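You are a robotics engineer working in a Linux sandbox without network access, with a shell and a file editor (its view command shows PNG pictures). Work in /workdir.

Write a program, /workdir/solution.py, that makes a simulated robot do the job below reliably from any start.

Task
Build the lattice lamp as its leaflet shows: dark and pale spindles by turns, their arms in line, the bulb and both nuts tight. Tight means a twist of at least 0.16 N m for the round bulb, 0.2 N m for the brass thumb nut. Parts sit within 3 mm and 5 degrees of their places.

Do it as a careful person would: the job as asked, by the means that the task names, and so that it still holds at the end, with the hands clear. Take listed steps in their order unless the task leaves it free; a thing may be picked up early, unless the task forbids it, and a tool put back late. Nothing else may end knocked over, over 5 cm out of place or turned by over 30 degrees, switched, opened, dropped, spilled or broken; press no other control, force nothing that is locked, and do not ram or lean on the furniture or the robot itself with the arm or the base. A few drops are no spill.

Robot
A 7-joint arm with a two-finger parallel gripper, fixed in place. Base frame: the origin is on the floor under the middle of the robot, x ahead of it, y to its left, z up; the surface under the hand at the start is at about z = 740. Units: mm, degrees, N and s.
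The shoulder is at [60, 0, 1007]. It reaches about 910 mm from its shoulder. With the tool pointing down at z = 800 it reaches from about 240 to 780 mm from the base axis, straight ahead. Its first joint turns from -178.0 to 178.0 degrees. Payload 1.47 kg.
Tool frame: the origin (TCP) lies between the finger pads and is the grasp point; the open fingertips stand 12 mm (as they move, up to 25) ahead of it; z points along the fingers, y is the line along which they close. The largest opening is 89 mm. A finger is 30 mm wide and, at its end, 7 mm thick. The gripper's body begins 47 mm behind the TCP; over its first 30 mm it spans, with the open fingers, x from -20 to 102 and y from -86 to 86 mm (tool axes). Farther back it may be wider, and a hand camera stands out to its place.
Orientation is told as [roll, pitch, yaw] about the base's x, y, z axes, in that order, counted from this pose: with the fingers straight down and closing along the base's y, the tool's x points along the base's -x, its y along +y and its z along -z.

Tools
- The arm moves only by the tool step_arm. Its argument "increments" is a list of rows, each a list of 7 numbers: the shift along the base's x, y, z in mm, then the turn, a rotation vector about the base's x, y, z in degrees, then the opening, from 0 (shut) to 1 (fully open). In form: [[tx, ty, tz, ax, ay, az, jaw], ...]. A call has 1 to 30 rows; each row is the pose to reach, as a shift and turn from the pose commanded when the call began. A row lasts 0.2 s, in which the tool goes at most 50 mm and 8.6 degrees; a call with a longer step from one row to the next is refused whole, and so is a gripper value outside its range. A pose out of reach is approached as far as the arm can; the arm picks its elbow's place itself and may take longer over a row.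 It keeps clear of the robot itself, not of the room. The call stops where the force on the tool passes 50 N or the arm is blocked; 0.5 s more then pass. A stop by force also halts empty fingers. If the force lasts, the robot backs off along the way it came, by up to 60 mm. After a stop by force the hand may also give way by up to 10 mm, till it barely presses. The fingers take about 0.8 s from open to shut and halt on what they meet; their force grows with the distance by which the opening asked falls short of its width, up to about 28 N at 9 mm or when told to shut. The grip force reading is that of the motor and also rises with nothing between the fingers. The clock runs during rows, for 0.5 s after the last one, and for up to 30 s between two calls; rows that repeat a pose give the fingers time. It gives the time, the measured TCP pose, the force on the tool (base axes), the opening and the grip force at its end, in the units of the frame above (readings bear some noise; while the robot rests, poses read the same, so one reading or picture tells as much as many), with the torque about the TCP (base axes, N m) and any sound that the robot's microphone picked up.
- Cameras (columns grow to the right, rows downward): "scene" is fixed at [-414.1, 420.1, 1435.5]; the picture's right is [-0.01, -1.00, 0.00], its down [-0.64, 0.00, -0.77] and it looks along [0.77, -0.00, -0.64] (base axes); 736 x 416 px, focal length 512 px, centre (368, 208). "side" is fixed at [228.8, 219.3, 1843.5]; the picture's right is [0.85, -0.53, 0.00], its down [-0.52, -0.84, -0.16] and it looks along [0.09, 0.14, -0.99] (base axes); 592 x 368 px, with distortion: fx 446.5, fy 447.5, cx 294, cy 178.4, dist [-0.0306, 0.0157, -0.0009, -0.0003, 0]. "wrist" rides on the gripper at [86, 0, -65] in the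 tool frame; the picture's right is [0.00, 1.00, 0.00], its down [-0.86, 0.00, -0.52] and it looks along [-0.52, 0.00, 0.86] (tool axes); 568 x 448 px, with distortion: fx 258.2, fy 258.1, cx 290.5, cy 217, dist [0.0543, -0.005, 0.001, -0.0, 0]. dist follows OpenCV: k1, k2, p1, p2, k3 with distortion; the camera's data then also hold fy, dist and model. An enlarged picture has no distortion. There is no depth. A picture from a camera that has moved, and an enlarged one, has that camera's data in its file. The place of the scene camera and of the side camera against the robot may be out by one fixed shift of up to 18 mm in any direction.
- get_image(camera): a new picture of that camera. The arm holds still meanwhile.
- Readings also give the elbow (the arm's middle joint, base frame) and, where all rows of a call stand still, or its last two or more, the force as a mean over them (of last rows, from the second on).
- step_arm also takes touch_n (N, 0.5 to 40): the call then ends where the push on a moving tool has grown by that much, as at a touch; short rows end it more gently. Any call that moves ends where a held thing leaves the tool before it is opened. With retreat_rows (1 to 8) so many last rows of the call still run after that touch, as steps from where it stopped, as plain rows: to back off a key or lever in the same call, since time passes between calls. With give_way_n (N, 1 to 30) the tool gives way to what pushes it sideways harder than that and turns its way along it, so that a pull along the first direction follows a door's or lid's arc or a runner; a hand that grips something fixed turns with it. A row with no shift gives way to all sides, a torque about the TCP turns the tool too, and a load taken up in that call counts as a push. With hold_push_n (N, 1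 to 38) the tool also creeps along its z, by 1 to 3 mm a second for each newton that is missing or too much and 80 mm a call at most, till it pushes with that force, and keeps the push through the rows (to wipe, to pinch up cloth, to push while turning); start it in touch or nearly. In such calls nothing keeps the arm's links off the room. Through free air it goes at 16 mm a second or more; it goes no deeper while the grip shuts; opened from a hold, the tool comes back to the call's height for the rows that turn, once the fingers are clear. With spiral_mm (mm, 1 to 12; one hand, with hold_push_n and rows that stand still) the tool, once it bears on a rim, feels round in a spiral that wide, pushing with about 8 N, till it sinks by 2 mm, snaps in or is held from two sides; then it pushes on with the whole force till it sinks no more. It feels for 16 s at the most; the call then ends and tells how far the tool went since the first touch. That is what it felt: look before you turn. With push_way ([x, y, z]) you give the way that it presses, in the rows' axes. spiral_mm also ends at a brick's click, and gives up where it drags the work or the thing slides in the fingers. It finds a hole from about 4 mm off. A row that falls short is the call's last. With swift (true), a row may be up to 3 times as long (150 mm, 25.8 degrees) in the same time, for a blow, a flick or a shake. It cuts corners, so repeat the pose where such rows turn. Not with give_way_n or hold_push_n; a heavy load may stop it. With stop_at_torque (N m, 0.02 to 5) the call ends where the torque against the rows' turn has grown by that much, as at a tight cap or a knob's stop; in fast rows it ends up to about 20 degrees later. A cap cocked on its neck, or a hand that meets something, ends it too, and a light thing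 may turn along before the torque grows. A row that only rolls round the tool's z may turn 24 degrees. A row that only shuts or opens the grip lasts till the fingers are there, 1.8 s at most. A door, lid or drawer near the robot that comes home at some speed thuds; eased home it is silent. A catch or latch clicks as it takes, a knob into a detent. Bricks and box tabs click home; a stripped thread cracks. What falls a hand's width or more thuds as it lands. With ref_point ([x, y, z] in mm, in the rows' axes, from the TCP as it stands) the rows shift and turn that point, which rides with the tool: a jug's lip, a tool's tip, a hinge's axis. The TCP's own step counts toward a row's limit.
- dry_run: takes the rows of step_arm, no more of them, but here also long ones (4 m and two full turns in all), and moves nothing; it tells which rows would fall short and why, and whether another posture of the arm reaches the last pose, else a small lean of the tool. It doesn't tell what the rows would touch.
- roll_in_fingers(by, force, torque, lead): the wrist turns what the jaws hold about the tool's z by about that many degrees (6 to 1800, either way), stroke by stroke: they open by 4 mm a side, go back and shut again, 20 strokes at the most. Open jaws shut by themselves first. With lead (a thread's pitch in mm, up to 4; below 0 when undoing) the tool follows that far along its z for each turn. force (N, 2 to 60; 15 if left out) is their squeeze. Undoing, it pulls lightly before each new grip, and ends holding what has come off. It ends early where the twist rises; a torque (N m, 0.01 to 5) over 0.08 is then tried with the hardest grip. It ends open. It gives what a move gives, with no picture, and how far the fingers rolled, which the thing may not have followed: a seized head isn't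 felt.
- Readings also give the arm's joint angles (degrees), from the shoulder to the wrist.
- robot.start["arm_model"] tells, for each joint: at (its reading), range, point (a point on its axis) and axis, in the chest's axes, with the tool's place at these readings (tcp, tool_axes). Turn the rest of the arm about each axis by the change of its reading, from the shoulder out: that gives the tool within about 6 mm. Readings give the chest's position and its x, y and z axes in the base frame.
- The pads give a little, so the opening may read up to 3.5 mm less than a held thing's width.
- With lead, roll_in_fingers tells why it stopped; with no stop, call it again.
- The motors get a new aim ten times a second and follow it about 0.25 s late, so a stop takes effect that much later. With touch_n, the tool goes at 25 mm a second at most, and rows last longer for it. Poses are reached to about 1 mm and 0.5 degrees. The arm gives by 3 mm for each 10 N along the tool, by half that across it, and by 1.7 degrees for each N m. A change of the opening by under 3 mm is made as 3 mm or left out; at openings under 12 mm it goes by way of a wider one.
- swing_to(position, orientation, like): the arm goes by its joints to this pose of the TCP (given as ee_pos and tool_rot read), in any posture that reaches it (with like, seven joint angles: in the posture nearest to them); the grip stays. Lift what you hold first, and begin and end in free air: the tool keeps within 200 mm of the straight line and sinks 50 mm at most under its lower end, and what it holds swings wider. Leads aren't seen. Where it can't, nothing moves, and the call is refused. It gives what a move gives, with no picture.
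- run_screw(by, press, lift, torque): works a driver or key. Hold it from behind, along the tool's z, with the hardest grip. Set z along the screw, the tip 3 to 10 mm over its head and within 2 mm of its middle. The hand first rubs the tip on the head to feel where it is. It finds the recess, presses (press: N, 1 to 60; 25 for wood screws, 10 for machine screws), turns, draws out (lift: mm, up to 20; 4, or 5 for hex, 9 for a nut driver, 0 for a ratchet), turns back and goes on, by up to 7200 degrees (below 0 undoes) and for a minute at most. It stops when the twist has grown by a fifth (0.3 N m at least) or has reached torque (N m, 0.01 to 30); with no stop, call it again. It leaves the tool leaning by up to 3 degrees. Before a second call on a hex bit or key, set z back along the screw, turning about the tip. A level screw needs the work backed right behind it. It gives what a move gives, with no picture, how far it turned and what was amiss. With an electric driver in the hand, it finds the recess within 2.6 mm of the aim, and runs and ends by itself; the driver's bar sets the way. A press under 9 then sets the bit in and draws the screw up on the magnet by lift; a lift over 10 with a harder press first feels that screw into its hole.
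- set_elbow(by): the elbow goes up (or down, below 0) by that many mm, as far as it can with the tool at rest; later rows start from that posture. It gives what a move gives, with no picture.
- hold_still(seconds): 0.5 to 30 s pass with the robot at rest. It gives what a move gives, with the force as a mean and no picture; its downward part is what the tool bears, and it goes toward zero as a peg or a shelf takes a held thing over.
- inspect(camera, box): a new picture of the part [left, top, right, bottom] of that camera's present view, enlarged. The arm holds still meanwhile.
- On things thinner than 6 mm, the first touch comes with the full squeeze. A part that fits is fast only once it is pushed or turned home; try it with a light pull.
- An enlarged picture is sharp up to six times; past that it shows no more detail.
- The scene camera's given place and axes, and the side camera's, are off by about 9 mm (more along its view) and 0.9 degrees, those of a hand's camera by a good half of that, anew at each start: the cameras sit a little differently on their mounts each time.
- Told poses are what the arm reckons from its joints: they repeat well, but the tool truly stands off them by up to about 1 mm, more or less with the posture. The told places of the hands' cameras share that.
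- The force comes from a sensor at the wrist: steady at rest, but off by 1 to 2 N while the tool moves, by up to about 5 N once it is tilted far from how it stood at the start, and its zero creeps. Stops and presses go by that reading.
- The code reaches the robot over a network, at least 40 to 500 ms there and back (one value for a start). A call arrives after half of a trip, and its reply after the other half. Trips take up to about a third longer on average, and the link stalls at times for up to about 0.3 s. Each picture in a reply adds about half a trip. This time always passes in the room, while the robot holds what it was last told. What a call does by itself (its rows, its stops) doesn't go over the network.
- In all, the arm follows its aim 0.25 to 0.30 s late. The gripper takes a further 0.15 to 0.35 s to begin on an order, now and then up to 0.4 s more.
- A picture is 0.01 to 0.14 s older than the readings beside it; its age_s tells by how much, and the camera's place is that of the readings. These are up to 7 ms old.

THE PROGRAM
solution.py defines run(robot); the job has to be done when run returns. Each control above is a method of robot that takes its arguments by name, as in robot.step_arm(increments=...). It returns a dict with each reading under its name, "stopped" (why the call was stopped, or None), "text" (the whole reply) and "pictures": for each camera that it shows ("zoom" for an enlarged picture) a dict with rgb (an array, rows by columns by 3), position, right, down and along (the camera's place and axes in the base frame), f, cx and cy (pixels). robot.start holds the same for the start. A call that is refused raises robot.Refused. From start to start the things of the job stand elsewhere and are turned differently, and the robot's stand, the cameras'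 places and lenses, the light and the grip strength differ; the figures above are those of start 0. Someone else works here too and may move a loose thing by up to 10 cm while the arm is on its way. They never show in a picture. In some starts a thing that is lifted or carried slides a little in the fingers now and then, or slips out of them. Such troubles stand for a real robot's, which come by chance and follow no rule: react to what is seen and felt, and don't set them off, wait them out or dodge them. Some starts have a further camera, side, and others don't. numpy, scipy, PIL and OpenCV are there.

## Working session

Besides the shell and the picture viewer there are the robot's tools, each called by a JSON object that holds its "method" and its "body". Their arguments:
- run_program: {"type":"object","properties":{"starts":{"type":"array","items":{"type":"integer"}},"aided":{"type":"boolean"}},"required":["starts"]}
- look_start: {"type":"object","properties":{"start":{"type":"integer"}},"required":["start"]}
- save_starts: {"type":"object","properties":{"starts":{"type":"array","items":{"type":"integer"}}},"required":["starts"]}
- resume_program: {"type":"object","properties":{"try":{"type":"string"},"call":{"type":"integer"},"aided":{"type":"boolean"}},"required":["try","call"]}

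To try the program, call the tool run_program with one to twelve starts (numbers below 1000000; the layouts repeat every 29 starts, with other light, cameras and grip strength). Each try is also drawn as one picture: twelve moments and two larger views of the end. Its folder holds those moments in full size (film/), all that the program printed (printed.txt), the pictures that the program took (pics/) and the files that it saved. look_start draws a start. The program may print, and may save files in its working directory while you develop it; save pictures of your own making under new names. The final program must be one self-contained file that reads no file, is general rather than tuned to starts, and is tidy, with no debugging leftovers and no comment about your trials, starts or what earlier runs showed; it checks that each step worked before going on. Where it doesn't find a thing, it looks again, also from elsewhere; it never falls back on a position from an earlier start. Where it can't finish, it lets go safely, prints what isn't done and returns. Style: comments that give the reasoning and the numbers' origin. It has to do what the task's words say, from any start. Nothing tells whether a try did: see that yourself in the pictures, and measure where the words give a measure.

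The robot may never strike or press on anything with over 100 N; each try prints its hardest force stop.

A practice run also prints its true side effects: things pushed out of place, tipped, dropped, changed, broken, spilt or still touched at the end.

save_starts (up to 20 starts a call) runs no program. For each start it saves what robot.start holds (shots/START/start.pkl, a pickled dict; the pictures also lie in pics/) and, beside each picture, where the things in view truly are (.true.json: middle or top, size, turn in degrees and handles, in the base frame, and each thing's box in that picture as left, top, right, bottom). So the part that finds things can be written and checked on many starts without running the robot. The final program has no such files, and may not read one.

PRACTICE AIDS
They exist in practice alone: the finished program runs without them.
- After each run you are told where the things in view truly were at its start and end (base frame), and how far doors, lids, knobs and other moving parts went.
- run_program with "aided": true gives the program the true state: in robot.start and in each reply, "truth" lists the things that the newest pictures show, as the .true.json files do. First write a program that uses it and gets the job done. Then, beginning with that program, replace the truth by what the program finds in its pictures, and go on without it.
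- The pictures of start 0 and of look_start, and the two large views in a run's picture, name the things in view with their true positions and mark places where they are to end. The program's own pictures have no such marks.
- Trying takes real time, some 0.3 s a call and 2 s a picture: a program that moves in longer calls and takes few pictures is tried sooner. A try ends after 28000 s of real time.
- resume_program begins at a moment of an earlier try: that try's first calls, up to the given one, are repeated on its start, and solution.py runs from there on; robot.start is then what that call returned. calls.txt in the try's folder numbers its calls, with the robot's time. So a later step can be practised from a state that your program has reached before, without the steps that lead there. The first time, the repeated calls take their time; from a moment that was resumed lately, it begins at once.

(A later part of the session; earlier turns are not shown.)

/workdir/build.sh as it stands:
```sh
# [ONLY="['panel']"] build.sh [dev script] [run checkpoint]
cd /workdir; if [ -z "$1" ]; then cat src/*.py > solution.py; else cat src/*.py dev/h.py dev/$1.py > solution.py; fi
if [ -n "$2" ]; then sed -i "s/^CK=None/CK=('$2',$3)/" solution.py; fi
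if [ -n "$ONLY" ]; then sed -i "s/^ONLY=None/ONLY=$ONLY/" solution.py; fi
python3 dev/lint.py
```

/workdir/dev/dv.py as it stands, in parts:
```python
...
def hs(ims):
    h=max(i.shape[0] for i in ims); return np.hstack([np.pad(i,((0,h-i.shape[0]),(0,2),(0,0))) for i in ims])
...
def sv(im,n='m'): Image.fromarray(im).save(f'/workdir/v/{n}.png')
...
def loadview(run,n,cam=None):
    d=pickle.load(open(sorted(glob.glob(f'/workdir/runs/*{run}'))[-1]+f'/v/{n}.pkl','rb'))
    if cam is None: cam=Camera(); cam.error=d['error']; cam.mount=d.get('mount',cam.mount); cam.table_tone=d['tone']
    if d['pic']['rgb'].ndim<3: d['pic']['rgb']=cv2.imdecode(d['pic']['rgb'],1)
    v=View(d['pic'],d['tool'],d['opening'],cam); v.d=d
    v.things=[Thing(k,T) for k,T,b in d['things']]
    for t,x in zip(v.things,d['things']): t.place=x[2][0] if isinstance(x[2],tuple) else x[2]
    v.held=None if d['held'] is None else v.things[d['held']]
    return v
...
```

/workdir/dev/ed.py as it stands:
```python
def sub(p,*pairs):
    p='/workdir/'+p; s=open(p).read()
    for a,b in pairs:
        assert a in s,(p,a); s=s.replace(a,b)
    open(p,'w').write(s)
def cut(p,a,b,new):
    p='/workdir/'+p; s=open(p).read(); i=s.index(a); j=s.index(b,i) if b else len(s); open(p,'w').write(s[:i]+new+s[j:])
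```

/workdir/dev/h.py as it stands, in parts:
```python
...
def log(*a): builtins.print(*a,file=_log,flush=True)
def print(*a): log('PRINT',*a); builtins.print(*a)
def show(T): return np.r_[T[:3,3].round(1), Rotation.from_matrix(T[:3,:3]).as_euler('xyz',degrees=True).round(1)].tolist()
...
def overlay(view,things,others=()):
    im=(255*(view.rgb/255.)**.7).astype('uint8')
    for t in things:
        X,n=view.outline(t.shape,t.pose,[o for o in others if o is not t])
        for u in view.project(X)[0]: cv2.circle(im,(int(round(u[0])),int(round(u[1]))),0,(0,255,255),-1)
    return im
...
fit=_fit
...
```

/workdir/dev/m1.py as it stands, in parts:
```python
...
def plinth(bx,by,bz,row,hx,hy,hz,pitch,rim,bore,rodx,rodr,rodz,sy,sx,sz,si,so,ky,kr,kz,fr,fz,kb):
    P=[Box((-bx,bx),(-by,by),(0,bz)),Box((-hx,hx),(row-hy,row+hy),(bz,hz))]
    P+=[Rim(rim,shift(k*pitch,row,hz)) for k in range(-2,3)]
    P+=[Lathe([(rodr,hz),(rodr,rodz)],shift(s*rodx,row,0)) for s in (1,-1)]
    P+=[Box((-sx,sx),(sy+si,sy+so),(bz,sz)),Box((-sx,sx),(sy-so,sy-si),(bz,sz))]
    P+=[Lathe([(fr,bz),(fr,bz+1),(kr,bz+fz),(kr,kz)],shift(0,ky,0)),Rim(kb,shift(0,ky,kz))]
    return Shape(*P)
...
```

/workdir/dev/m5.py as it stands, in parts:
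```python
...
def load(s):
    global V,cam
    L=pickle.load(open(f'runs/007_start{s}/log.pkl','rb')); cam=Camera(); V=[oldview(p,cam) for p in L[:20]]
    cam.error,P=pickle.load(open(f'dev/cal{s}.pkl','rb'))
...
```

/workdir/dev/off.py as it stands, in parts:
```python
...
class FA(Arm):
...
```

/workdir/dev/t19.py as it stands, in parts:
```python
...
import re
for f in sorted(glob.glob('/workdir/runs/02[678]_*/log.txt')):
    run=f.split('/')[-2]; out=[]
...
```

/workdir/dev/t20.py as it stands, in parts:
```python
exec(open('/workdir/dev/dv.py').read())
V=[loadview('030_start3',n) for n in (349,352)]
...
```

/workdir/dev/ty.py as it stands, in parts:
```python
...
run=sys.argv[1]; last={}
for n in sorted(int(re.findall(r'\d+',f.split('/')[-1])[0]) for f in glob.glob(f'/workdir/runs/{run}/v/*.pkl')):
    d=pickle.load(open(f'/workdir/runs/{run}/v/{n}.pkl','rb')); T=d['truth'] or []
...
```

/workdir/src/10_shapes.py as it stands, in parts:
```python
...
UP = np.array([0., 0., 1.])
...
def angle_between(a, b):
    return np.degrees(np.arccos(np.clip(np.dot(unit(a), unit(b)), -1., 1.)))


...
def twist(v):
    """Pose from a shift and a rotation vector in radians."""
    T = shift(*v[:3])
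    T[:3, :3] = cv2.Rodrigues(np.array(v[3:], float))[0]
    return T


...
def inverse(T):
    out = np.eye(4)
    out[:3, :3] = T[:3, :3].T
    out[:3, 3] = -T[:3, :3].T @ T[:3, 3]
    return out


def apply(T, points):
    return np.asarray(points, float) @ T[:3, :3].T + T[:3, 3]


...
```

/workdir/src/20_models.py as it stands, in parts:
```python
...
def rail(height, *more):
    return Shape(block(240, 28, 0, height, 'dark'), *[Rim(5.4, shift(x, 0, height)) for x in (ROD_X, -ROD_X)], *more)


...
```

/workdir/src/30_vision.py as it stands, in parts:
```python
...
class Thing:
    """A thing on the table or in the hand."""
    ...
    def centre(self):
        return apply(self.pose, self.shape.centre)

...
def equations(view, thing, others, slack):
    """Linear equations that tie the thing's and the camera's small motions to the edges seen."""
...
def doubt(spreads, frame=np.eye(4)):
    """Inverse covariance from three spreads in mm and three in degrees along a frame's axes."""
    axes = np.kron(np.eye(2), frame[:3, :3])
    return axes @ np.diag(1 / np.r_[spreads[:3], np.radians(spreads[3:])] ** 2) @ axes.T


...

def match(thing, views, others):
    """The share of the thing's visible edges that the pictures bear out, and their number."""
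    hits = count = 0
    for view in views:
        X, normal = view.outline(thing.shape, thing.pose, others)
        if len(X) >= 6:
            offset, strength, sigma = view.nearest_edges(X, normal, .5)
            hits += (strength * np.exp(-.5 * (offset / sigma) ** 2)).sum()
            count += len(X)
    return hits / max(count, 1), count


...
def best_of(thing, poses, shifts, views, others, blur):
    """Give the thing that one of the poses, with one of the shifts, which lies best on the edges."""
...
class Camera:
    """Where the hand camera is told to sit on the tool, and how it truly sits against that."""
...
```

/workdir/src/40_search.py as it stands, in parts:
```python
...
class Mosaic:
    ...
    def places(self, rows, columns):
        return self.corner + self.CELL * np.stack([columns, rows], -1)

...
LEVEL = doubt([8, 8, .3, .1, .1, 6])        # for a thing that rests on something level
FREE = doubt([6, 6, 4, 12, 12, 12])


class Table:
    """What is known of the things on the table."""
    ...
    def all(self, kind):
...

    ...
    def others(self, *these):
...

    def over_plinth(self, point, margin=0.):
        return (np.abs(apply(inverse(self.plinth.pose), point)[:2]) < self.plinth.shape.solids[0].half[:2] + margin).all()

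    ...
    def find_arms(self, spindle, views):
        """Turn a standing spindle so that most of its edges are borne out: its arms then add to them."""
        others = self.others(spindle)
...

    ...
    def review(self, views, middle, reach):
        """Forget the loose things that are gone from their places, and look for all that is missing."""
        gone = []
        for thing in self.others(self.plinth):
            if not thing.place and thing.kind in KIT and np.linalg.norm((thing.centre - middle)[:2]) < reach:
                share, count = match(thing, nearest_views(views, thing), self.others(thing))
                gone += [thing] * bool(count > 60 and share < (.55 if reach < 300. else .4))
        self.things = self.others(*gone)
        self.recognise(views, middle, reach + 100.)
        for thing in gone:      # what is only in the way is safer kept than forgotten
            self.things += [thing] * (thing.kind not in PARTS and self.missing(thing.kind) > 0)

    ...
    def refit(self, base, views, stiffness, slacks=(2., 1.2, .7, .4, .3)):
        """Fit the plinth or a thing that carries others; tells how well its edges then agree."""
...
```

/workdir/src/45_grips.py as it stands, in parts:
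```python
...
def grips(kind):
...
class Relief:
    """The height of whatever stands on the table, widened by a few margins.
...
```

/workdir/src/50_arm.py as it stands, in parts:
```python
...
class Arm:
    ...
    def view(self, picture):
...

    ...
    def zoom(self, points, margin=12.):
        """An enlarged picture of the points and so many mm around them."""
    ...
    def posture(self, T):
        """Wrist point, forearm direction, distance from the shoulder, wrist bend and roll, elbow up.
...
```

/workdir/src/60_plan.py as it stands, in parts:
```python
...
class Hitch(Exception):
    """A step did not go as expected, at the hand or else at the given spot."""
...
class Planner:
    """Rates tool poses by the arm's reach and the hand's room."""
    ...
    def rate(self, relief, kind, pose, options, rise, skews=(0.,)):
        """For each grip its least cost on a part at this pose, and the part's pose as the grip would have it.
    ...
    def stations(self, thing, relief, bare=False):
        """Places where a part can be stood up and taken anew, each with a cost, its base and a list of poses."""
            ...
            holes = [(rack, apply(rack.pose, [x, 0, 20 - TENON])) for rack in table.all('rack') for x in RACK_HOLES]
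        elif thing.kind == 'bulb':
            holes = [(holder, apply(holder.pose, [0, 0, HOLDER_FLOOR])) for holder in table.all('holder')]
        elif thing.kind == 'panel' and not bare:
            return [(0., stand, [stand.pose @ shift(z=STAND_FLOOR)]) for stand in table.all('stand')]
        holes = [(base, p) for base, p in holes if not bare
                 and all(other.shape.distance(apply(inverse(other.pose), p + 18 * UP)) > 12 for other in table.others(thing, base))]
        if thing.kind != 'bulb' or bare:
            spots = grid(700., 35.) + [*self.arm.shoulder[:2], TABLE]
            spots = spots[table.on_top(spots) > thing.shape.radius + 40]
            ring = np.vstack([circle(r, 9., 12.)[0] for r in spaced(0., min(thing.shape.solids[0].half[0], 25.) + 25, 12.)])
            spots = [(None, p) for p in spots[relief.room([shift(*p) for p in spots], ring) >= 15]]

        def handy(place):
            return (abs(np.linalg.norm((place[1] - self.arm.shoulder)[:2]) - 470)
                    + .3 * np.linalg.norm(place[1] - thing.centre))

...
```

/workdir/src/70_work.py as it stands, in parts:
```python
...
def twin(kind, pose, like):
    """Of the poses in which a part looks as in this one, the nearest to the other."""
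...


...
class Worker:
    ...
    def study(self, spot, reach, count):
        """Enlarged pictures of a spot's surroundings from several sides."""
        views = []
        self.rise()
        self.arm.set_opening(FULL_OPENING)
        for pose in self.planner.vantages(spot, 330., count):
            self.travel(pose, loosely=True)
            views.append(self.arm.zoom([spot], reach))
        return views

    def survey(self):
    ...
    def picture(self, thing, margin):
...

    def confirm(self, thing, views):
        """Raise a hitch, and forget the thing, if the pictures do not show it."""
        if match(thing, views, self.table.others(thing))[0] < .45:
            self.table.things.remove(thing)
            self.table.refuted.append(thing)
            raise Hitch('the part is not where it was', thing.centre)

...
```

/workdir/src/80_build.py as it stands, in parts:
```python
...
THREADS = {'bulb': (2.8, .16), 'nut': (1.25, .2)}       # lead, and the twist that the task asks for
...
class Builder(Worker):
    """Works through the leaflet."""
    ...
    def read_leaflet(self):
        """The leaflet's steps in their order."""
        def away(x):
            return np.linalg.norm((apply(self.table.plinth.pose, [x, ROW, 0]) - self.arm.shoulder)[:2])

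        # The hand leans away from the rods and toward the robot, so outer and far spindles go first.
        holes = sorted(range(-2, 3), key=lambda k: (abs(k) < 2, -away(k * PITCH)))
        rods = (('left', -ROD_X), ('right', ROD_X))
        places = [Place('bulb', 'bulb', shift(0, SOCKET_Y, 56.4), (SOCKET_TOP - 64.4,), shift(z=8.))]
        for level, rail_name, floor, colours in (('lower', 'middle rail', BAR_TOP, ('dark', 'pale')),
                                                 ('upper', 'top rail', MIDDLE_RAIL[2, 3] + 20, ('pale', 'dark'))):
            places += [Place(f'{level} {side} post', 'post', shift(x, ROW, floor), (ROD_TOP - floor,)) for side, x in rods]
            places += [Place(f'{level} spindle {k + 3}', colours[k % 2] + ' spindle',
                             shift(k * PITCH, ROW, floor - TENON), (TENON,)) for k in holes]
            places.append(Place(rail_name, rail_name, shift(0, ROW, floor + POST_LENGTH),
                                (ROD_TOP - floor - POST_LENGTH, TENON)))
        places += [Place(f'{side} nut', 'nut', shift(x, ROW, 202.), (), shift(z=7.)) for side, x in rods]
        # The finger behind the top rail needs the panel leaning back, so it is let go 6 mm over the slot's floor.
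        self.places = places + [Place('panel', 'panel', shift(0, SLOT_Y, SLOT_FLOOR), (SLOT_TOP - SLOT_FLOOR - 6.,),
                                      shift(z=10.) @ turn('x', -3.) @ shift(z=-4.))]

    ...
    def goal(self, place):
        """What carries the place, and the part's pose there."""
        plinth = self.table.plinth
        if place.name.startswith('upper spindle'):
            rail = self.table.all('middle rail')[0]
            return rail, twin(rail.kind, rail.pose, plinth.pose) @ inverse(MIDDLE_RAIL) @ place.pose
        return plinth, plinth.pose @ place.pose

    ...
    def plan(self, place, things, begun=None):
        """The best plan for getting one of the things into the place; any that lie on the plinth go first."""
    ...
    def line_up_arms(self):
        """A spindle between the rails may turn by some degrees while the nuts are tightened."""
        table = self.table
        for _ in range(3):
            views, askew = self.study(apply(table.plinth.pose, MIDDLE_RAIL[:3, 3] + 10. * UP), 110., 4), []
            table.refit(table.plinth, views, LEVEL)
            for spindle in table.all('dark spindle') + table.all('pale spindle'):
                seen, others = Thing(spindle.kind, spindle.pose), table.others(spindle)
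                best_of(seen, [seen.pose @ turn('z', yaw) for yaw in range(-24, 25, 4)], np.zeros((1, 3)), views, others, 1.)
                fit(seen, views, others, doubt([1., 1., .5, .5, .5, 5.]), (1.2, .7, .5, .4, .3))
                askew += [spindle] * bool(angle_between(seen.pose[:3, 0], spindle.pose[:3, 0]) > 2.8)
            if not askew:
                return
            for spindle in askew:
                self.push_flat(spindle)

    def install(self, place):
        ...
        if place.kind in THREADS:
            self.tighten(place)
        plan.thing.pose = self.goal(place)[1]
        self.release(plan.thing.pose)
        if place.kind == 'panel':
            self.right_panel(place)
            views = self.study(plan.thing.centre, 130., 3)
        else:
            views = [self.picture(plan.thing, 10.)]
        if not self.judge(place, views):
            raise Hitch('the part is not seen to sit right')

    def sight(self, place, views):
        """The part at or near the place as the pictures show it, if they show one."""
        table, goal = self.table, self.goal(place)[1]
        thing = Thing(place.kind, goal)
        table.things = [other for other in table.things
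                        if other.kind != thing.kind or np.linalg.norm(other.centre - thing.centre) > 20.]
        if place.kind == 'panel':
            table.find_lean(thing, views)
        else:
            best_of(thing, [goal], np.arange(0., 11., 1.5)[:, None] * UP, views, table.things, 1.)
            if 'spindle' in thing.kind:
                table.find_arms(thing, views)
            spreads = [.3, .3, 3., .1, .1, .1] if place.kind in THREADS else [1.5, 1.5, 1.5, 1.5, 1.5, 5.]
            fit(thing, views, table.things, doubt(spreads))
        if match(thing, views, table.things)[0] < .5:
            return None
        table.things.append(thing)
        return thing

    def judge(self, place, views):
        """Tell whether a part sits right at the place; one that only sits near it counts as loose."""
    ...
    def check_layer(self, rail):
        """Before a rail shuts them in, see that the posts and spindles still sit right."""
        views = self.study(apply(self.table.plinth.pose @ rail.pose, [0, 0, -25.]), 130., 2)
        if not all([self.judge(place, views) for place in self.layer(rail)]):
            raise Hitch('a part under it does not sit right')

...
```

View /workdir/v/m.png

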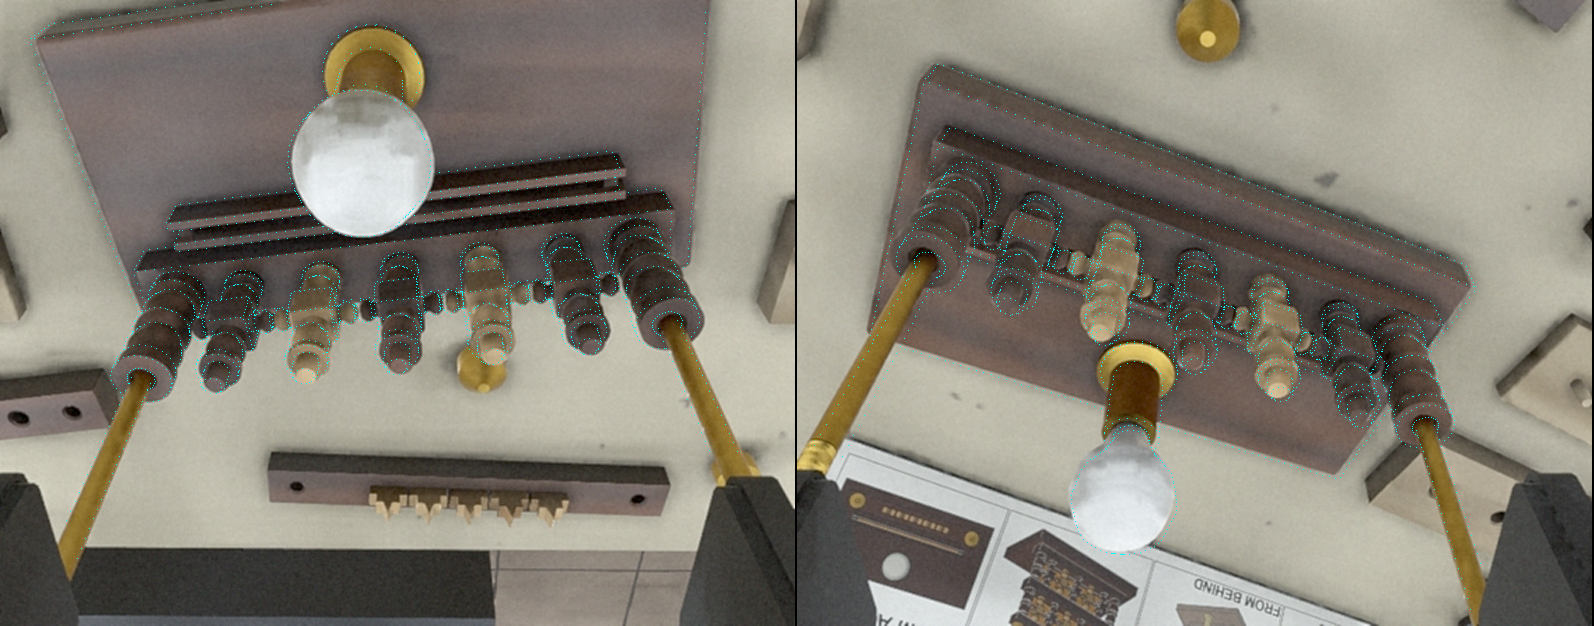

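```bash
cd /workdir; python3 - <<'E'
exec(open('dev/ed.py').read())
sub('src/30_vision.py',
 ('''def match(thing, views, others):''','''def align(view, things):
    """The tool stands off its told pose by a millimetre or so, differently in each posture.  This
    moves the view onto things that are known, so that pictures from several sides agree."""
    stiffness, total = doubt([1.5, 1.5, 1.5, .2, .2, .2]), np.zeros(6)
    for slack in (3., 2., 1.2, .7, .4, .3):
        H, g = stiffness.copy(), -stiffness @ total
        for thing in things:
            rows = equations(view, thing, [other for other in things if other is not thing], slack)
            if rows:
                _, J, offset, weight = rows
                H += (J.T * weight) @ J
                g += (J.T * weight) @ offset
        step = np.linalg.solve(H, g)
        view.tool = view.pose @ twist(step) @ inverse(view.pose) @ view.tool
        total += step


def match(thing, views, others):'''))
E
cat > dev/t21.py <<'E'
# offline judge test on the multi-view sets
exec(open('/workdir/dev/dv.py').read())
import re,os
class B(Builder):
    def __init__(s,v):
        s.table=Table(v.camera); s.table.things=v.things; s.table.plinth=v.things[0]; s.table.outline=v.d['outline']; s.tight={'bulb','left nut','right nut'}
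        s.arm=type('A',(),{'shoulder':np.array([60.,0,1007])}); s.read_leaflet()
def true_error(v,t):
    T=[q for q in (v.d['truth'] or []) if q.get('name','').replace('bored ','')==t.kind and 'centre' in q]
    return min([np.linalg.norm(q['centre']-t.centre) for q in T],default=-1)
for run in sys.argv[1:]:
    txt=open(glob.glob(f'/workdir/runs/*{run}')[-1]+'/log.txt').read(); groups={}
    for m in re.finditer(r'^judge (\d+) (.*?) (True|False)',txt,re.M): groups.setdefault(int(m[1]),[]).append(m[2])
    ns=sorted(int(os.path.basename(f)[:-4]) for f in glob.glob(glob.glob(f'/workdir/runs/*{run}')[-1]+'/v/*.pkl'))
    for n,names in groups.items():
        if len(names)<2: continue
        k=ns.index(n); sel=[n]
        while sel[0]-ns[k-1]<=5 and len(sel)<5: k-=1; sel.insert(0,ns[k])
        for al in (0,1):
            v0=loadview(run,sel[0]); V=[v0]+[loadview(run,j,v0.camera) for j in sel[1:]]; w=B(v0); t0=time.time()
            if al:
                for v in V: align(v,[t for t in w.table.things if t.place or t.kind=='plinth'])
            out=[]
            for name in names:
                p=[p for p in w.places if p.name==name][0]; g=w.goal(p)[1]; t=w.sight(p,V)
                if not t: out.append('NONE'); continue
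                s=twin(t.kind,t.pose,g); sc=match(t,V,w.table.others(t))[0]
                out.append(f"{sc:.2f}/{np.linalg.norm(apply(s,t.shape.centre)-apply(g,t.shape.centre)):.1f}"+(f"/{angle_between(s[:3,0],g[:3,0]):.0f}" if 'spindle' in t.kind else ''))
                t.place=name; t.pose=g
            print(run[1:],n,len(V),al,' '.join(out),f'{time.time()-t0:.0f}s' if al else '',flush=True)
E
python3 dev/t21.py 030_start3 030_start6 030_start7 029_start4 029_start8
```

```text
30_start3 352 3 0 0.55/1.3/1 0.55/1.6/1 0.57/2.1/2 0.55/1.1/1 0.52/2.1/84 0.66/2.1 0.62/0.7 
30_start3 352 3 1 0.65/0.3/1 0.63/0.2/0 0.62/0.2/1 0.65/0.1/0 0.60/0.3/0 0.68/0.4 0.69/0.4 5s
30_start3 596 5 0 0.58/1.0 0.58/0.7 0.54/0.9/6 
30_start3 596 5 1 0.60/0.4 0.61/0.4 0.57/0.6/6 3s
30_start3 819 5 0 0.53/1.5 0.61/0.7 NONE 
30_start3 819 5 1 0.56/0.4 0.64/0.4 NONE 3s
30_start6 680 2 0 0.63/0.4/1 0.58/0.5/1 0.60/0.4/1 0.59/0.2/1 0.59/0.4/1 0.64/1.0 0.68/0.4 
30_start6 680 2 1 0.63/0.4/1 0.57/0.3/1 0.61/0.3/1 0.58/0.2/1 0.59/0.4/1 0.65/0.6 0.69/0.4 4s
30_start6 945 3 0 0.68/0.5/0 0.61/0.4/0 0.62/0.3/0 0.65/0.5/1 0.62/0.1/0 0.67/0.8 0.64/0.9 
30_start6 945 3 1 0.69/0.1/0 0.62/0.3/0 0.63/0.9/0 0.67/0.9/1 0.64/0.6/1 0.71/0.4 0.64/0.3 6s
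30_start7 317 2 0 0.58/0.7/1 0.53/0.2/1 0.56/0.1/1 0.53/0.7/0 0.58/0.3/1 0.60/0.5 0.58/0.9 
30_start7 317 2 1 0.58/0.4/1 0.52/0.2/1 0.56/0.3/1 0.53/0.4/0 0.58/0.5/1 0.59/0.5 0.59/0.6 4s
30_start7 451 5 0 0.57/0.9 0.62/0.5 0.59/0.4/1 
30_start7 451 5 1 0.59/0.2 0.65/0.6 0.59/0.5/1 4s
30_start7 573 2 0 0.51/0.1/1 0.56/0.3/1 0.56/0.4/2 0.57/0.4/0 0.59/0.0/1 0.61/0.9 0.56/0.6 
30_start7 573 2 1 0.51/0.3/1 0.56/0.2/1 0.55/0.5/2 0.56/0.2/0 0.60/0.5/1 0.61/0.4 0.56/0.4 4s
29_start4 312 2 0 0.65/0.6/0 0.63/0.6/0 0.67/0.6/0 0.61/0.6/1 0.66/0.6/0 0.74/0.8 0.72/0.8 
29_start4 312 2 1 0.65/0.4/0 0.63/0.3/0 0.67/0.3/0 0.61/0.1/1 0.66/0.3/0 0.73/0.4 0.72/0.3 4s
29_start4 571 2 0 0.62/0.5/2 0.62/0.7/0 0.61/0.7/1 0.66/0.8/0 0.68/0.7/1 0.76/0.7 0.73/0.6 
29_start4 571 2 1 0.61/0.3/2 0.62/0.2/0 0.61/0.4/1 0.66/0.3/0 0.67/0.4/1 0.75/0.2 0.74/0.2 4s
29_start8 516 1 0 0.68/1.3/1 0.66/1.0/1 0.66/1.1/1 0.58/2.1/14 0.65/1.1/0 0.74/1.2 0.73/1.9 
29_start8 516 1 1 0.71/0.3/0 0.66/0.2/1 0.65/0.3/0 0.65/0.6/0 0.65/0.3/0 0.74/0.5 0.75/1.2 2s
29_start8 668 5 0 0.87/1.6 0.71/1.3 
29_start8 668 5 1 0.87/0.4 0.70/0.4 2s
29_start8 847 3 0 0.71/0.6/0 0.70/0.6/1 0.62/1.0/0 0.69/0.4/1 0.66/0.7/0 0.67/0.5 0.73/0.2 
29_start8 847 3 1 0.72/0.3/0 0.70/0.3/1 0.64/0.6/0 0.69/0.3/1 0.67/0.4/0 0.72/0.5 0.74/0.1 7s
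29_start8 881 5 0 0.65/0.3/1 0.67/0.5/1 0.66/0.4/1 0.68/0.2/1 0.67/0.4/1 0.69/0.5 0.71/0.5 NONE 
29_start8 881 5 1 0.66/0.2/1 0.69/0.4/0 0.67/0.3/1 0.71/0.2/0 0.70/0.2/0 0.72/0.4 0.73/0.5 NONE 12s
29_start8 890 5 0 0.66/0.5/0 0.69/0.8/1 0.65/0.8/1 0.68/0.1/1 0.68/0.8/1 0.71/0.4 0.71/0.6 
29_start8 890 5 1 0.67/0.2/0 0.71/0.5/1 0.67/0.5/1 0.69/0.2/1 0.69/0.3/1 0.73/0.5 0.71/0.4 11s
29_start8 925 5 0 0.64/0.7/1 0.67/1.0/1 0.66/1.0/1 0.64/0.5/1 0.68/0.9/1 0.71/0.6 0.65/0.5 NONE 
29_start8 925 5 1 0.67/0.3/0 0.70/0.4/1 0.68/0.3/0 0.69/0.2/0 0.70/0.2/1 0.74/0.5 0.71/0.3 NONE 11s
29_start8 934 5 0 0.65/0.6/1 0.66/1.0/1 0.62/1.1/1 0.65/0.4/1 0.66/1.0/1 0.69/0.4 0.71/0.8 
29_start8 934 5 1 0.67/0.3/1 0.69/0.5/1 0.66/0.5/1 0.67/0.2/1 0.70/0.3/1 0.74/0.5 0.73/0.4 11s
```

```bash
cd /workdir; cat > dev/t22.py <<'E'
# scores of sight for filled and for empty places
exec(open('/workdir/dev/t21.py').read().split('for run in sys.argv')[0])
def score(w,p,V):
    table,goal=w.table,w.goal(p)[1]; thing=Thing(p.kind,goal)
    others=[o for o in table.things if o.kind!=thing.kind or np.linalg.norm(o.centre-thing.centre)>20.]
    best_of(thing, [goal], np.arange(0., 11., 1.5)[:, None] * UP, V, others, 1.)
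    if 'spindle' in thing.kind:
        keep=table.things; table.things=others; table.find_arms(thing, V); table.things=keep
    fit(thing, V, others, doubt([.3, .3, 3., .1, .1, .1] if p.kind in THREADS else [1.5, 1.5, 1.5, 1.5, 1.5, 5.]))
    return match(thing,V,others)
for run in sys.argv[1:]:
    txt=open(glob.glob(f'/workdir/runs/*{run}')[-1]+'/log.txt').read(); groups={}
    for m in re.finditer(r'^judge (\d+) (.*?) (True|False)',txt,re.M): groups.setdefault(int(m[1]),[]).append(m[2])
    ns=sorted(int(os.path.basename(f)[:-4]) for f in glob.glob(glob.glob(f'/workdir/runs/*{run}')[-1]+'/v/*.pkl'))
    res={}
    for n,names in groups.items():
        k=ns.index(n); sel=[n]
        while len(names)>1 and sel[0]-ns[k-1]<=5 and len(sel)<5: k-=1; sel.insert(0,ns[k])
        v0=loadview(run,sel[0]); V=[v0]+[loadview(run,j,v0.camera) for j in sel[1:]]; w=B(v0)
        for v in V: align(v,[t for t in w.table.things if t.place or t.kind=='plinth'])
        ref=match(w.table.plinth,V,w.table.others(w.table.plinth))[0]
        P=[p for p in w.places if p.name in names and p.kind!='panel']
        if not P: continue
        last=max(w.places.index(p) if False else [q.name for q in w.places].index(p.name) for p in P)
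        E=[p for p in w.places[last+1:last+3] if p.kind!='panel' and not (p.name.startswith('upper sp') and not any(t.place=='middle rail' for t in w.table.things) and 'middle rail' not in names)]
        for tag,L in (('full',P),('empty',E)):
            for p in L:
                s,c=score(w,p,V)
                if c>80: res.setdefault((len(V)>1,tag),[]).append(f"{p.kind.split()[0][:2] if 'rail' not in p.kind else 'ra'}{100*s:.0f}")
        res.setdefault((len(V)>1,'plinth'),[]).append(f'{100*ref:.0f}')
    for k in sorted(res): print(run[1:],'multi' if k[0] else 'single',k[1],' '.join(res[k]),flush=True)
E
(python3 dev/t22.py 030_start7 029_start4 > /tmp/a.txt &  python3 dev/t22.py 030_start6 029_start8 > /tmp/b.txt; wait); cat /tmp/a.txt /tmp/b.txt
```

```text
30_start7 single empty da32 pa49 da46 pa41 ra53 po19 pa21 da38 pa45 da39 da54 ra47 ra52
30_start7 single full bu96 po88 po86 da86 da86 pa82 da83 pa82 ra57 po87 po89 pa86 pa84 da87 pa82 da80 ra85 nu96 nu95
30_start7 single plinth 80 0 84 76 79 82 83 83 71 91 76 81 93 77 88 83 64 94 50
30_start7 multi empty ra13 po4 pa9 da11 ra11 nu6
30_start7 multi full po59 po59 da58 da53 pa56 da52 pa58 po65 po59 pa59 po56 po61 pa60 pa56 da55 pa56 da51
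30_start7 multi plinth 65 65 63
29_start4 single empty da25 pa45 da44 pa42 po21 pa16 pa34 da57 pa52 da26 ra52 ra54 nu13
29_start4 single full bu95 po90 po88 da86 da83 pa78 da80 pa78 ra74 po87 po77 po87 pa85 pa84 da84 pa77 da82 ra85 nu97 nu93
29_start4 single plinth 83 0 84 76 74 75 79 77 76 93 83 0 95 94 82 87 77 75 0 75
29_start4 multi empty ra17 po11 ra14 nu14
29_start4 multi full po72 po73 da66 da61 pa67 da63 pa65 po74 po75 pa67 pa66 da61 pa62 da61
29_start4 multi plinth 72 68
30_start6 single empty da46 da25 pa43 da39 pa29 ra63 po18 pa32 da32 pa25 da51 ra50
30_start6 single full bu95 po87 po82 da85 da85 pa78 da76 pa75 ra64 po86 po82 pa77 pa80 da77 pa78 da80 ra79 nu94 nu91
30_start6 single plinth 83 0 68 72 66 76 81 74 75 89 83 78 71 87 78 77 78 90 84
30_start6 multi empty ra14 po11 ra18 nu15
30_start6 multi full po69 po65 da59 da58 pa61 da57 pa63 po64 po71 pa64 pa67 da62 pa62 da69
30_start6 multi plinth 67 69
29_start8 single empty po16 po9 da31 pa47 da41 pa48 ra76 ra20 po9 po17 pa41 da45 pa41 da15 da30 ra48 ra48
29_start8 single full bu19 bu96 po85 po89 da88 da86 pa84 da86 pa87 po75 po74 da65 da65 pa65 da66 pa71 ra65 po90 po88 pa77 pa83 da86 pa87 da84
29_start8 single plinth 76 78 77 86 75 80 82 86 81 73 79 96 91 83 88 82 90 84
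29_start8 multi empty pa17 pa19 ra10 nu15 nu12 nu24 ra12 nu11 nu8 nu27 ra12 nu11
29_start8 multi full po70 po75 po72 pa67 pa69 da64 pa70 da72 po73 po72 pa70 pa71 da67 pa69 da66 ra18 po71 po73 pa69 pa69 da67 pa71 da67 po71 po74 pa70 pa69 da68 pa70 da67 ra17 po73 po74 pa70 pa67 da66 pa69 da67
29_start8 multi plinth 70 71 69 67 67 67
```

```bash
cd /workdir; python3 - <<'E'
exec(open('dev/ed.py').read())
sub('src/30_vision.py',
 ('def align(view, things):','def align(view, landmarks, things):'),
 ('''        for thing in things:
            rows = equations(view, thing, [other''','''        for thing in landmarks:
            rows = equations(view, thing, [other'''))
sub('src/40_search.py',
 ('''    def over_plinth(self''','''    def landmarks(self, *but):
        """The things whose edges are plain and whose poses are well known."""
        return [thing for thing in self.others(*but) if thing.kind not in ('panel', 'stand', 'holder', 'leaflet')]

    def over_plinth(self'''),
 ("count > 60 and share < (.55 if reach < 300. else .4))","count > 60 and share < THERE)"),
 ('''FREE = doubt([6, 6, 4, 12, 12, 12])
''','''FREE = doubt([6, 6, 4, 12, 12, 12])
THERE = .39     # from several sides, a thing shows over half of its edges and an empty place under 0.3
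'''))
sub('src/70_work.py',
 ('''            views.append(self.arm.zoom([spot], reach))
''','''            views.append(self.arm.zoom([spot], reach))
            align(views[-1], self.table.landmarks(), self.table.things)
'''),
 ("[0] < .45:\n            self.table.things.remove","[0] < (THERE if len(views) > 2 else .45):\n            self.table.things.remove"))
sub('src/80_build.py',
 ('''            views = [self.picture(plan.thing, 10.)]
        if not self.judge(place, views):
            raise Hitch('the part is not seen to sit right')''','''            views = [self.picture(plan.thing, 10.)]
            align(views[0], self.table.landmarks(plan.thing), self.table.things)
        if not self.judge(place, views):
            raise Hitch('the part is not seen to sit right', goal[:3, 3])'''),
 ("if match(thing, views, table.things)[0] < .5:","if match(thing, views, table.things)[0] < (THERE if len(views) > 1 else .5):"),
 ('''        views = self.study(apply(self.table.plinth.pose @ rail.pose, [0, 0, -25.]), 130., 2)
''','''        spot = apply(self.table.plinth.pose @ rail.pose, [0, 0, -25.])
        views = self.study(spot, 130., 3)
'''),
 ("raise Hitch('a part under it does not sit right')","raise Hitch('a part under it does not sit right', spot)"),
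 ("            table.refit(table.plinth, views, LEVEL)\n",""))
E
bash build.sh x6; grep -n "  +" runs/030_start5/log.txt | cut -c1-120 | grep -v spindle; cat > dev/t23.py <<'E'
exec(open('/workdir/dev/dv.py').read())
V=[loadview('030_start5',n) for n in (79,82,85,88,92) if glob.glob(f'/workdir/runs/030_start5/v/{n}.pkl')]
print(len(V))
E
ls runs/030_start5/v | sort -n | tail -14 | tr '\n' ' '; cat dev/off.py
```

```text
27:  + middle rail 0.44/0.74 [205.8, 404.7, 740.0, 0.0, -0.0, 127.2] TRUE [0.2, 0.3, 0.0] tilt 0 vs 0.0 yaw -0.2
28:  + pegs 0.40/0.69 [289.7, 501.6, 739.8, 0.0, -0.0, 135.0] 
29:  + top rail 0.31/0.63 [437.5, 174.6, 740.0, -0.0, 0.0, 104.9] 
30:  + leaflet 0.27/0.78 [741.9, 389.9, 740.3, -0.0, 0.0, -39.0] 
31:  + rack 0.26/0.63 [719.7, 86.3, 739.9, 0.0, 0.0, 131.8] 
32:  + rack 0.26/0.62 [356.6, 577.4, 739.9, -0.0, 0.0, 130.2] 
33:  + holder 0.45/0.74 [689.0, -46.3, 740.1, 0.0, -0.0, 134.9] 
34:  + panel 0.09/0.61 [814.7, 175.3, 753.8, 0.5, 0.2, 148.2] 
35:  + nut 0.59/0.79 [591.5, 4.2, 740.0, -0.0, -0.0, -0.0] 
36:  + nut 0.55/0.77 [576.8, 70.6, 740.0, -0.0, 0.0, 0.0] 
37:  + post 0.35/0.68 [172.1, 649.5, 739.9, 0.0, 0.0, 0.0] TRUE [-0.0, 0.5, 0.1] tilt 0 vs 0.0
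38:  + post 0.35/0.68 [134.6, 542.9, 740.0, 0.0, 0.0, -0.0] TRUE [-0.5, 0.1, 0.0] tilt 0 vs 0.0
39:  + bulb 0.30/0.58 [774.9, -70.0, 745.0, 0.4, 70.4, -44.8] 
40:  + post 0.30/0.67 [149.8, 371.8, 740.0, -0.0, 0.0, -0.0] TRUE [0.3, 0.2, -0.0] tilt 0 vs 0.0
41:  + post 0.24/0.63 [596.8, 457.6, 740.0, 0.0, -0.0, 0.0] TRUE [0.3, 0.4, 0.0] tilt 0 vs 0.0
52:  + stand 0.00/0.00 [814.7, 175.3, 740.0, 0.0, 0.0, 148.2] 
69.pkl 70s.jpg 76.pkl 80.pkl 86.pkl 89.pkl 92.pkl 93s.jpg 99.pkl 102.pkl 107.pkl 110.pkl 113.pkl 115s.jpg exec(open('/workdir/dev/dv.py').read())
class FA(Arm):
    def __init__(s,cam): s.shoulder=np.array([60,0,1007.]); s.joints=np.zeros(7); s.pose=hand_pose((400,100,1080),90); s.camera=cam; s.opening=40.
def world(s):
    cam=Camera(); th,ol,cam.error,cam.table_tone=pickle.load(open(f'/workdir/dev/world{s}.pkl','rb'))
    tb=Table(cam); tb.things=[Thing(*x) for x in th]; tb.plinth=tb.things[0]; tb.outline=ol
    b=Builder.__new__(Builder); b.arm=FA(cam); b.table=tb; b.planner=Planner(b.arm,tb); b.held=None; b.read_leaflet(); return b
def prebuild(b,upto='panel'):
    for p in b.places:
        if p.name==upto: return p
        L=b.table.loose(p.kind)
        if not L: L=[Thing(p.kind,np.eye(4))]; b.table.things+=L
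        L[0].pose=b.goal(p)[1]; L[0].place=p.name
```

```bash
cd /workdir; cat >> dev/off.py <<'E'
def ckworld(run,n):
    d=pickle.load(open(glob.glob(f'/workdir/runs/*{run}')[-1]+f'/ck/{n}.pkl','rb')); cam=Camera(); cam.error=d['error']; cam.mount=d['mount']
    tb=Table(cam); tb.outline=d['outline']
    for k,T,p in d['things']: t=Thing(k,T); t.place=p; tb.things.append(t)
    tb.plinth=tb.things[0]
    b=Builder.__new__(Builder); b.arm=FA(cam); b.table=tb; b.planner=Planner(b.arm,tb); b.held=None; b.read_leaflet(); return b
E
cat > dev/t23.py <<'E'
exec(open('/workdir/dev/off.py').read())
V=[loadview('030_start5',n) for n in (80,86,89)]
sv(hs([overlay(v,v.things,v.things,s=.9,crop=False) for v in V]))
b=ckworld('030_start5',69); t=b.table.all('bulb')[0]; print(t.centre,np.linalg.norm(t.centre[:2]-[60,0]))
rel=Relief(b.table.others(t)); G=grips('bulb')
take,S=b.planner.rate(rel,'bulb',t.pose,G,50.,(0,5,-5))
for g,c,s in zip(G,take,S): print(g.tilt,round(c,1),show(s@g.tool))
for e,st,poses in b.planner.stations(t,rel):
    via,P=b.planner.rate(rel,'bulb',poses[0],G,50.); print(via)
p=b.places[0]; print(b.planner.rate(rel,'bulb',b.goal(p)[1]@p.before,G,20.)[0])
E
python3 dev/t23.py; cat src/50_arm.py | sed -n 1,176p
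```

```text
[800.3  -95.65 757.97] 746.450759397307
-48 inf [815.4, -110.9, 774.5, -179.86, 22.4, -45.17]
-36 inf [816.9, -112.4, 773.4, -179.84, 34.4, -45.13]
-24 inf [818.2, -113.7, 771.8, -179.81, 46.4, -45.08]
-12 inf [819.2, -114.7, 770.0, -179.74, 58.4, -45.0]
0 inf [819.9, -115.4, 767.8, -179.6, 70.4, -44.85]
12 inf [820.3, -115.8, 765.5, -178.99, 82.4, -44.22]
24 inf [820.3, -115.9, 763.1, -1.74, 85.6, 133.04]
36 inf [820.0, -115.6, 760.8, -0.47, 73.6, 134.32]
48 inf [819.4, -114.9, 758.6, -0.28, 61.6, 134.53]
[0.71 0.28 0.13 0.03 0.   0.03 0.13 0.5  0.91]
[0.92 0.34 0.13 0.03 0.   0.03 0.13 0.29 0.74]


# ---------------------------------------------------------------------------
# Moving the arm.
# ---------------------------------------------------------------------------
TOOL_DOWN = turn('y', 180.)     # the pose that told orientations are counted from
FULL_OPENING = 89.
SPAN = 646.     # from shoulder to wrist, with the elbow still bent by 10 degrees


class Arm:
    """The robot's controls in terms of tool poses."""

    def __init__(self, robot):
        self.robot = robot
        self.jaw, self.elbow_roll = 1., 0.
        self.note(robot.start)
        self.aim, self.free_force = self.pose, np.zeros(3)
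        model = robot.start['arm_model']
        self.shoulder = np.array(robot.start['chest position']) + model['point'][0]
        self.camera = Camera(robot.start['pictures']['wrist'], self.pose)

    def note(self, reply):
        self.reply = reply
        self.pose = shift(*reply['ee_pos'])
        self.pose[:3, :3] = Rotation.from_euler('xyz', reply['tool_rot'], degrees=True).as_matrix()
        self.pose = self.pose @ TOOL_DOWN
        self.opening = reply['gripper_width']
        self.force, self.torque = np.array(reply['wrist_force']), np.array(reply['ft_torque'])
        self.joints = np.array(reply['joint angles'])
        return reply['stopped']

    def rest(self):
        """Let the arm settle, which takes it longer than a call lasts, and read where it is.

        Rows count from the pose last commanded, which the joints' steps of 0.1 degrees miss by up to
        0.5 mm.  So that aim is kept track of, and drawn only part of the way to each reading."""
        self.note(self.robot.hold_still(seconds=.5))
        miss = untwist(inverse(self.aim) @ self.pose)
        if np.linalg.norm(self.force - self.free_force) < 4:
            self.aim = self.aim @ twist(miss * (.4 if np.linalg.norm(miss[:3]) < 1.3 else .8))

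    def view(self, picture):
        return View(picture, self.pose, self.opening, self.camera)

    def wide(self):
        self.rest()
        return self.view(self.robot.get_image(camera='wrist')['pictures']['wrist'])

    def zoom(self, points, margin=12.):
        """An enlarged picture of the points and so many mm around them."""
        self.rest()
        camera = self.camera
        local = apply(inverse(self.pose @ camera.mount @ camera.error), points)
        scale = camera.f / np.maximum(local[:, 2:], 20.)
        uv = camera.middle + scale * local[:, :2]
        low, high = np.clip([(uv - scale * margin).min(axis=0), (uv + scale * margin).max(axis=0)], 0, camera.size)
        size = camera.size * np.clip(((high - low) / camera.size).max(), .2, 1.)
        corner = np.clip((low + high - size) / 2, 0, camera.size - size)
        box = [int(v) for v in np.r_[corner, corner + size]]
        return self.view(self.robot.inspect(camera='wrist', box=box)['pictures']['zoom'])

    def posture(self, T):
        """Wrist point, forearm direction, distance from the shoulder, wrist bend and roll, elbow up.

        From the arm's model: upper arm 298, forearm 351 with its axis 12.7 degrees off the line
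        to the elbow, and a wrist that lies 247 behind the TCP and 76 beside the tool's axis."""
        z, x = T[..., :3, 2], T[..., :3, 0]
        wrist = knuckle = T[..., :3, 3] - 247 * z
        for _ in range(5):
            line = wrist - self.shoulder
            span = np.linalg.norm(line, axis=-1)
            corner = np.arccos(np.clip((span ** 2 + 351 ** 2 - 298 ** 2) / (2 * 351 * span), -1, 1))
            pitch = (np.arcsin(line[..., 2] / span) - corner - np.radians(12.7))[..., None]
            forearm = np.cos(pitch) * unit(line * [1, 1, 0]) + np.sin(pitch) * UP
            cos = (forearm * z).sum(axis=-1)
            outward = np.cross(z, unit(np.cross(UP, line)))
            across = forearm - cos[..., None] * z
            forward = (across * outward).sum(axis=-1)
            # As the wrist straightens and bends back, the arm keeps to the plane of shoulder and tool.
            beside = unit(across + np.maximum(.4 - forward, 0.)[..., None] * outward)
            wrist = knuckle - 76 * beside
        roll = np.arctan2((np.cross(beside, x) * z).sum(axis=-1), (beside * x).sum(axis=-1))
        return wrist, forearm, span, np.degrees(np.arctan2(forward, cos)), np.degrees(roll)

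    def strain(self, T):
        """A cost for each pose that grows toward the arm's limits and is endless beyond them."""
        wrist, forearm, span, bend, roll = self.posture(T)
        sideways = np.degrees(np.arcsin(np.clip((T[..., :3, 2] * unit(np.cross(UP, forearm))).sum(axis=-1), -1, 1)))
        near = np.minimum(*(np.linalg.norm((P - self.shoulder)[..., :2], axis=-1) for P in (wrist, T[..., :3, 3])))
        # Each limit with the stretch before it over which the cost rises to 1.
        limits = [(span, SPAN, 28.), (np.abs(roll), 181., 35.), (-bend, 10., 45.), (bend, 135., 20.),
                  (np.abs(sideways), 80., 45.), (-near, -170., 70.)]
        return sum(np.where(value < limit, np.maximum(1 - (limit - value) / stretch, 0.), np.inf)
                   for value, limit, stretch in limits)

    def polar(self, T):
        """A pose as bearing and distance from the first joint, height, the tool's lean (2) and its roll."""
        line = T[:3, 3] - self.shoulder
        R = turn('z', -bearing(line))[:3, :3] @ T[:3, :3]
        axis = np.cross(-UP, R[:, 2])
        lean = unit(axis) * angle_between(-UP, R[:, 2])
        upright = Rotation.from_rotvec(-lean, degrees=True).as_matrix() @ R
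        return np.array([bearing(line), np.hypot(*line[:2]), T[2, 3], lean[0], lean[1], -bearing(upright[:, 0])])

    def from_polar(self, v):
        lean = twist(np.r_[0, 0, 0, np.radians(v[3:5]), 0])
        return (shift(*self.shoulder[:2], v[2]) @ turn('z', v[0]) @ shift(v[1]) @ lean
                @ turn('z', -v[5]) @ turn('x', 180.))

    def arc(self, start, end):
        """Poses round the first joint; the roll takes the way that the last joint allows."""
        a, b = self.polar(start), self.polar(end)
        a[5] = self.joints[6] + wrap(a[5] - self.joints[6])
        roll = self.posture(end)[4]
        b[5] = roll + wrap(b[5] - roll)
        fine = [self.from_polar(a + t * (b - a)) for t in np.linspace(0, 1, 9)]
        count = 8 * max(self.steps(p, q, 42., 7.5) for p, q in zip(fine, fine[1:]))
        return [self.from_polar(a + t * (b - a)) for t in np.linspace(0, 1, int(count) + 2)[1:]]

    @staticmethod
    def steps(start, end, mm, degrees):
        change = untwist(inverse(start) @ end)
        return max(np.linalg.norm(change[:3]) / mm, np.degrees(np.linalg.norm(change[3:])) / degrees)

    def line(self, start, end, mm=35.):
        count = int(self.steps(start, end, mm, min(7.5, mm / 3))) + 1
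        spin = untwist(inverse(start) @ end) * [0, 0, 0, 1, 1, 1]
        return [shift(*t * (end[:3, 3] - start[:3, 3])) @ start @ twist(t * spin)
                for t in np.linspace(0, 1, count + 1)[1:]]

    def rows(self, poses, origin):
        return [[float(v) for v in np.r_[T[:3, 3] - origin[:3, 3],
                                         np.degrees(untwist(T @ inverse(origin))[3:]), self.jaw]] for T in poses]

    def command(self, control, **arguments):
        """Run one of the controls that choose their own way; tells why it stopped."""
        stopped = self.note(getattr(self.robot, control)(**arguments))
        self.aim = self.pose
        return stopped

    def follow(self, poses, **options):
        """Go through the poses; tells why the arm stopped, if it did."""
        while poses:
            # A call's turn is kept under half a turn, where rotation vectors flip.
            count = 1
            while count < min(len(poses), 30) and self.steps(self.aim, poses[count], 1e9, 150.) < 1:
                count += 1
            stopped = self.note(self.robot.step_arm(increments=self.rows(poses[:count], self.aim), **options))
            lost = stopped or 'hold_push_n' in options or self.steps(poses[count - 1], self.pose, 10., 4.) > 1
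            self.aim = self.pose if lost else poses[count - 1]
            if stopped:
                return stopped
            poses = poses[count:]
        return None

    def glide(self, target, mm=35., **options):
        return self.follow(self.line(self.aim, target, mm), **options)

    def raise_elbow(self):
        """The arm's model holds with the elbow on top; it drifts from there on long ways."""
        roll = self.joints[2]
        if 20 < abs(roll) < 160 and abs(roll - self.elbow_roll) > 15 and abs(self.joints[1]) > 12:
            self.command('set_elbow', by=200)
            self.elbow_roll = self.joints[2]

    def untwist_shoulder(self):
        """Swing to the same tool pose with the third joint back at its middle; needs free air."""
        like = [bearing(self.pose[:3, 3] - self.shoulder), 0., 0., self.joints[3], 0., *self.joints[5:]]
        with contextlib.suppress(self.robot.Refused):       # then the arm works on as it is
            self.command('swing_to', position=self.reply['ee_pos'], orientation=self.reply['tool_rot'],
                         like=[float(angle) for angle in like])

    def set_opening(self, width):
        self.jaw = float(np.clip(width / FULL_OPENING, 0., 1.))
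        return self.follow([self.aim])
```

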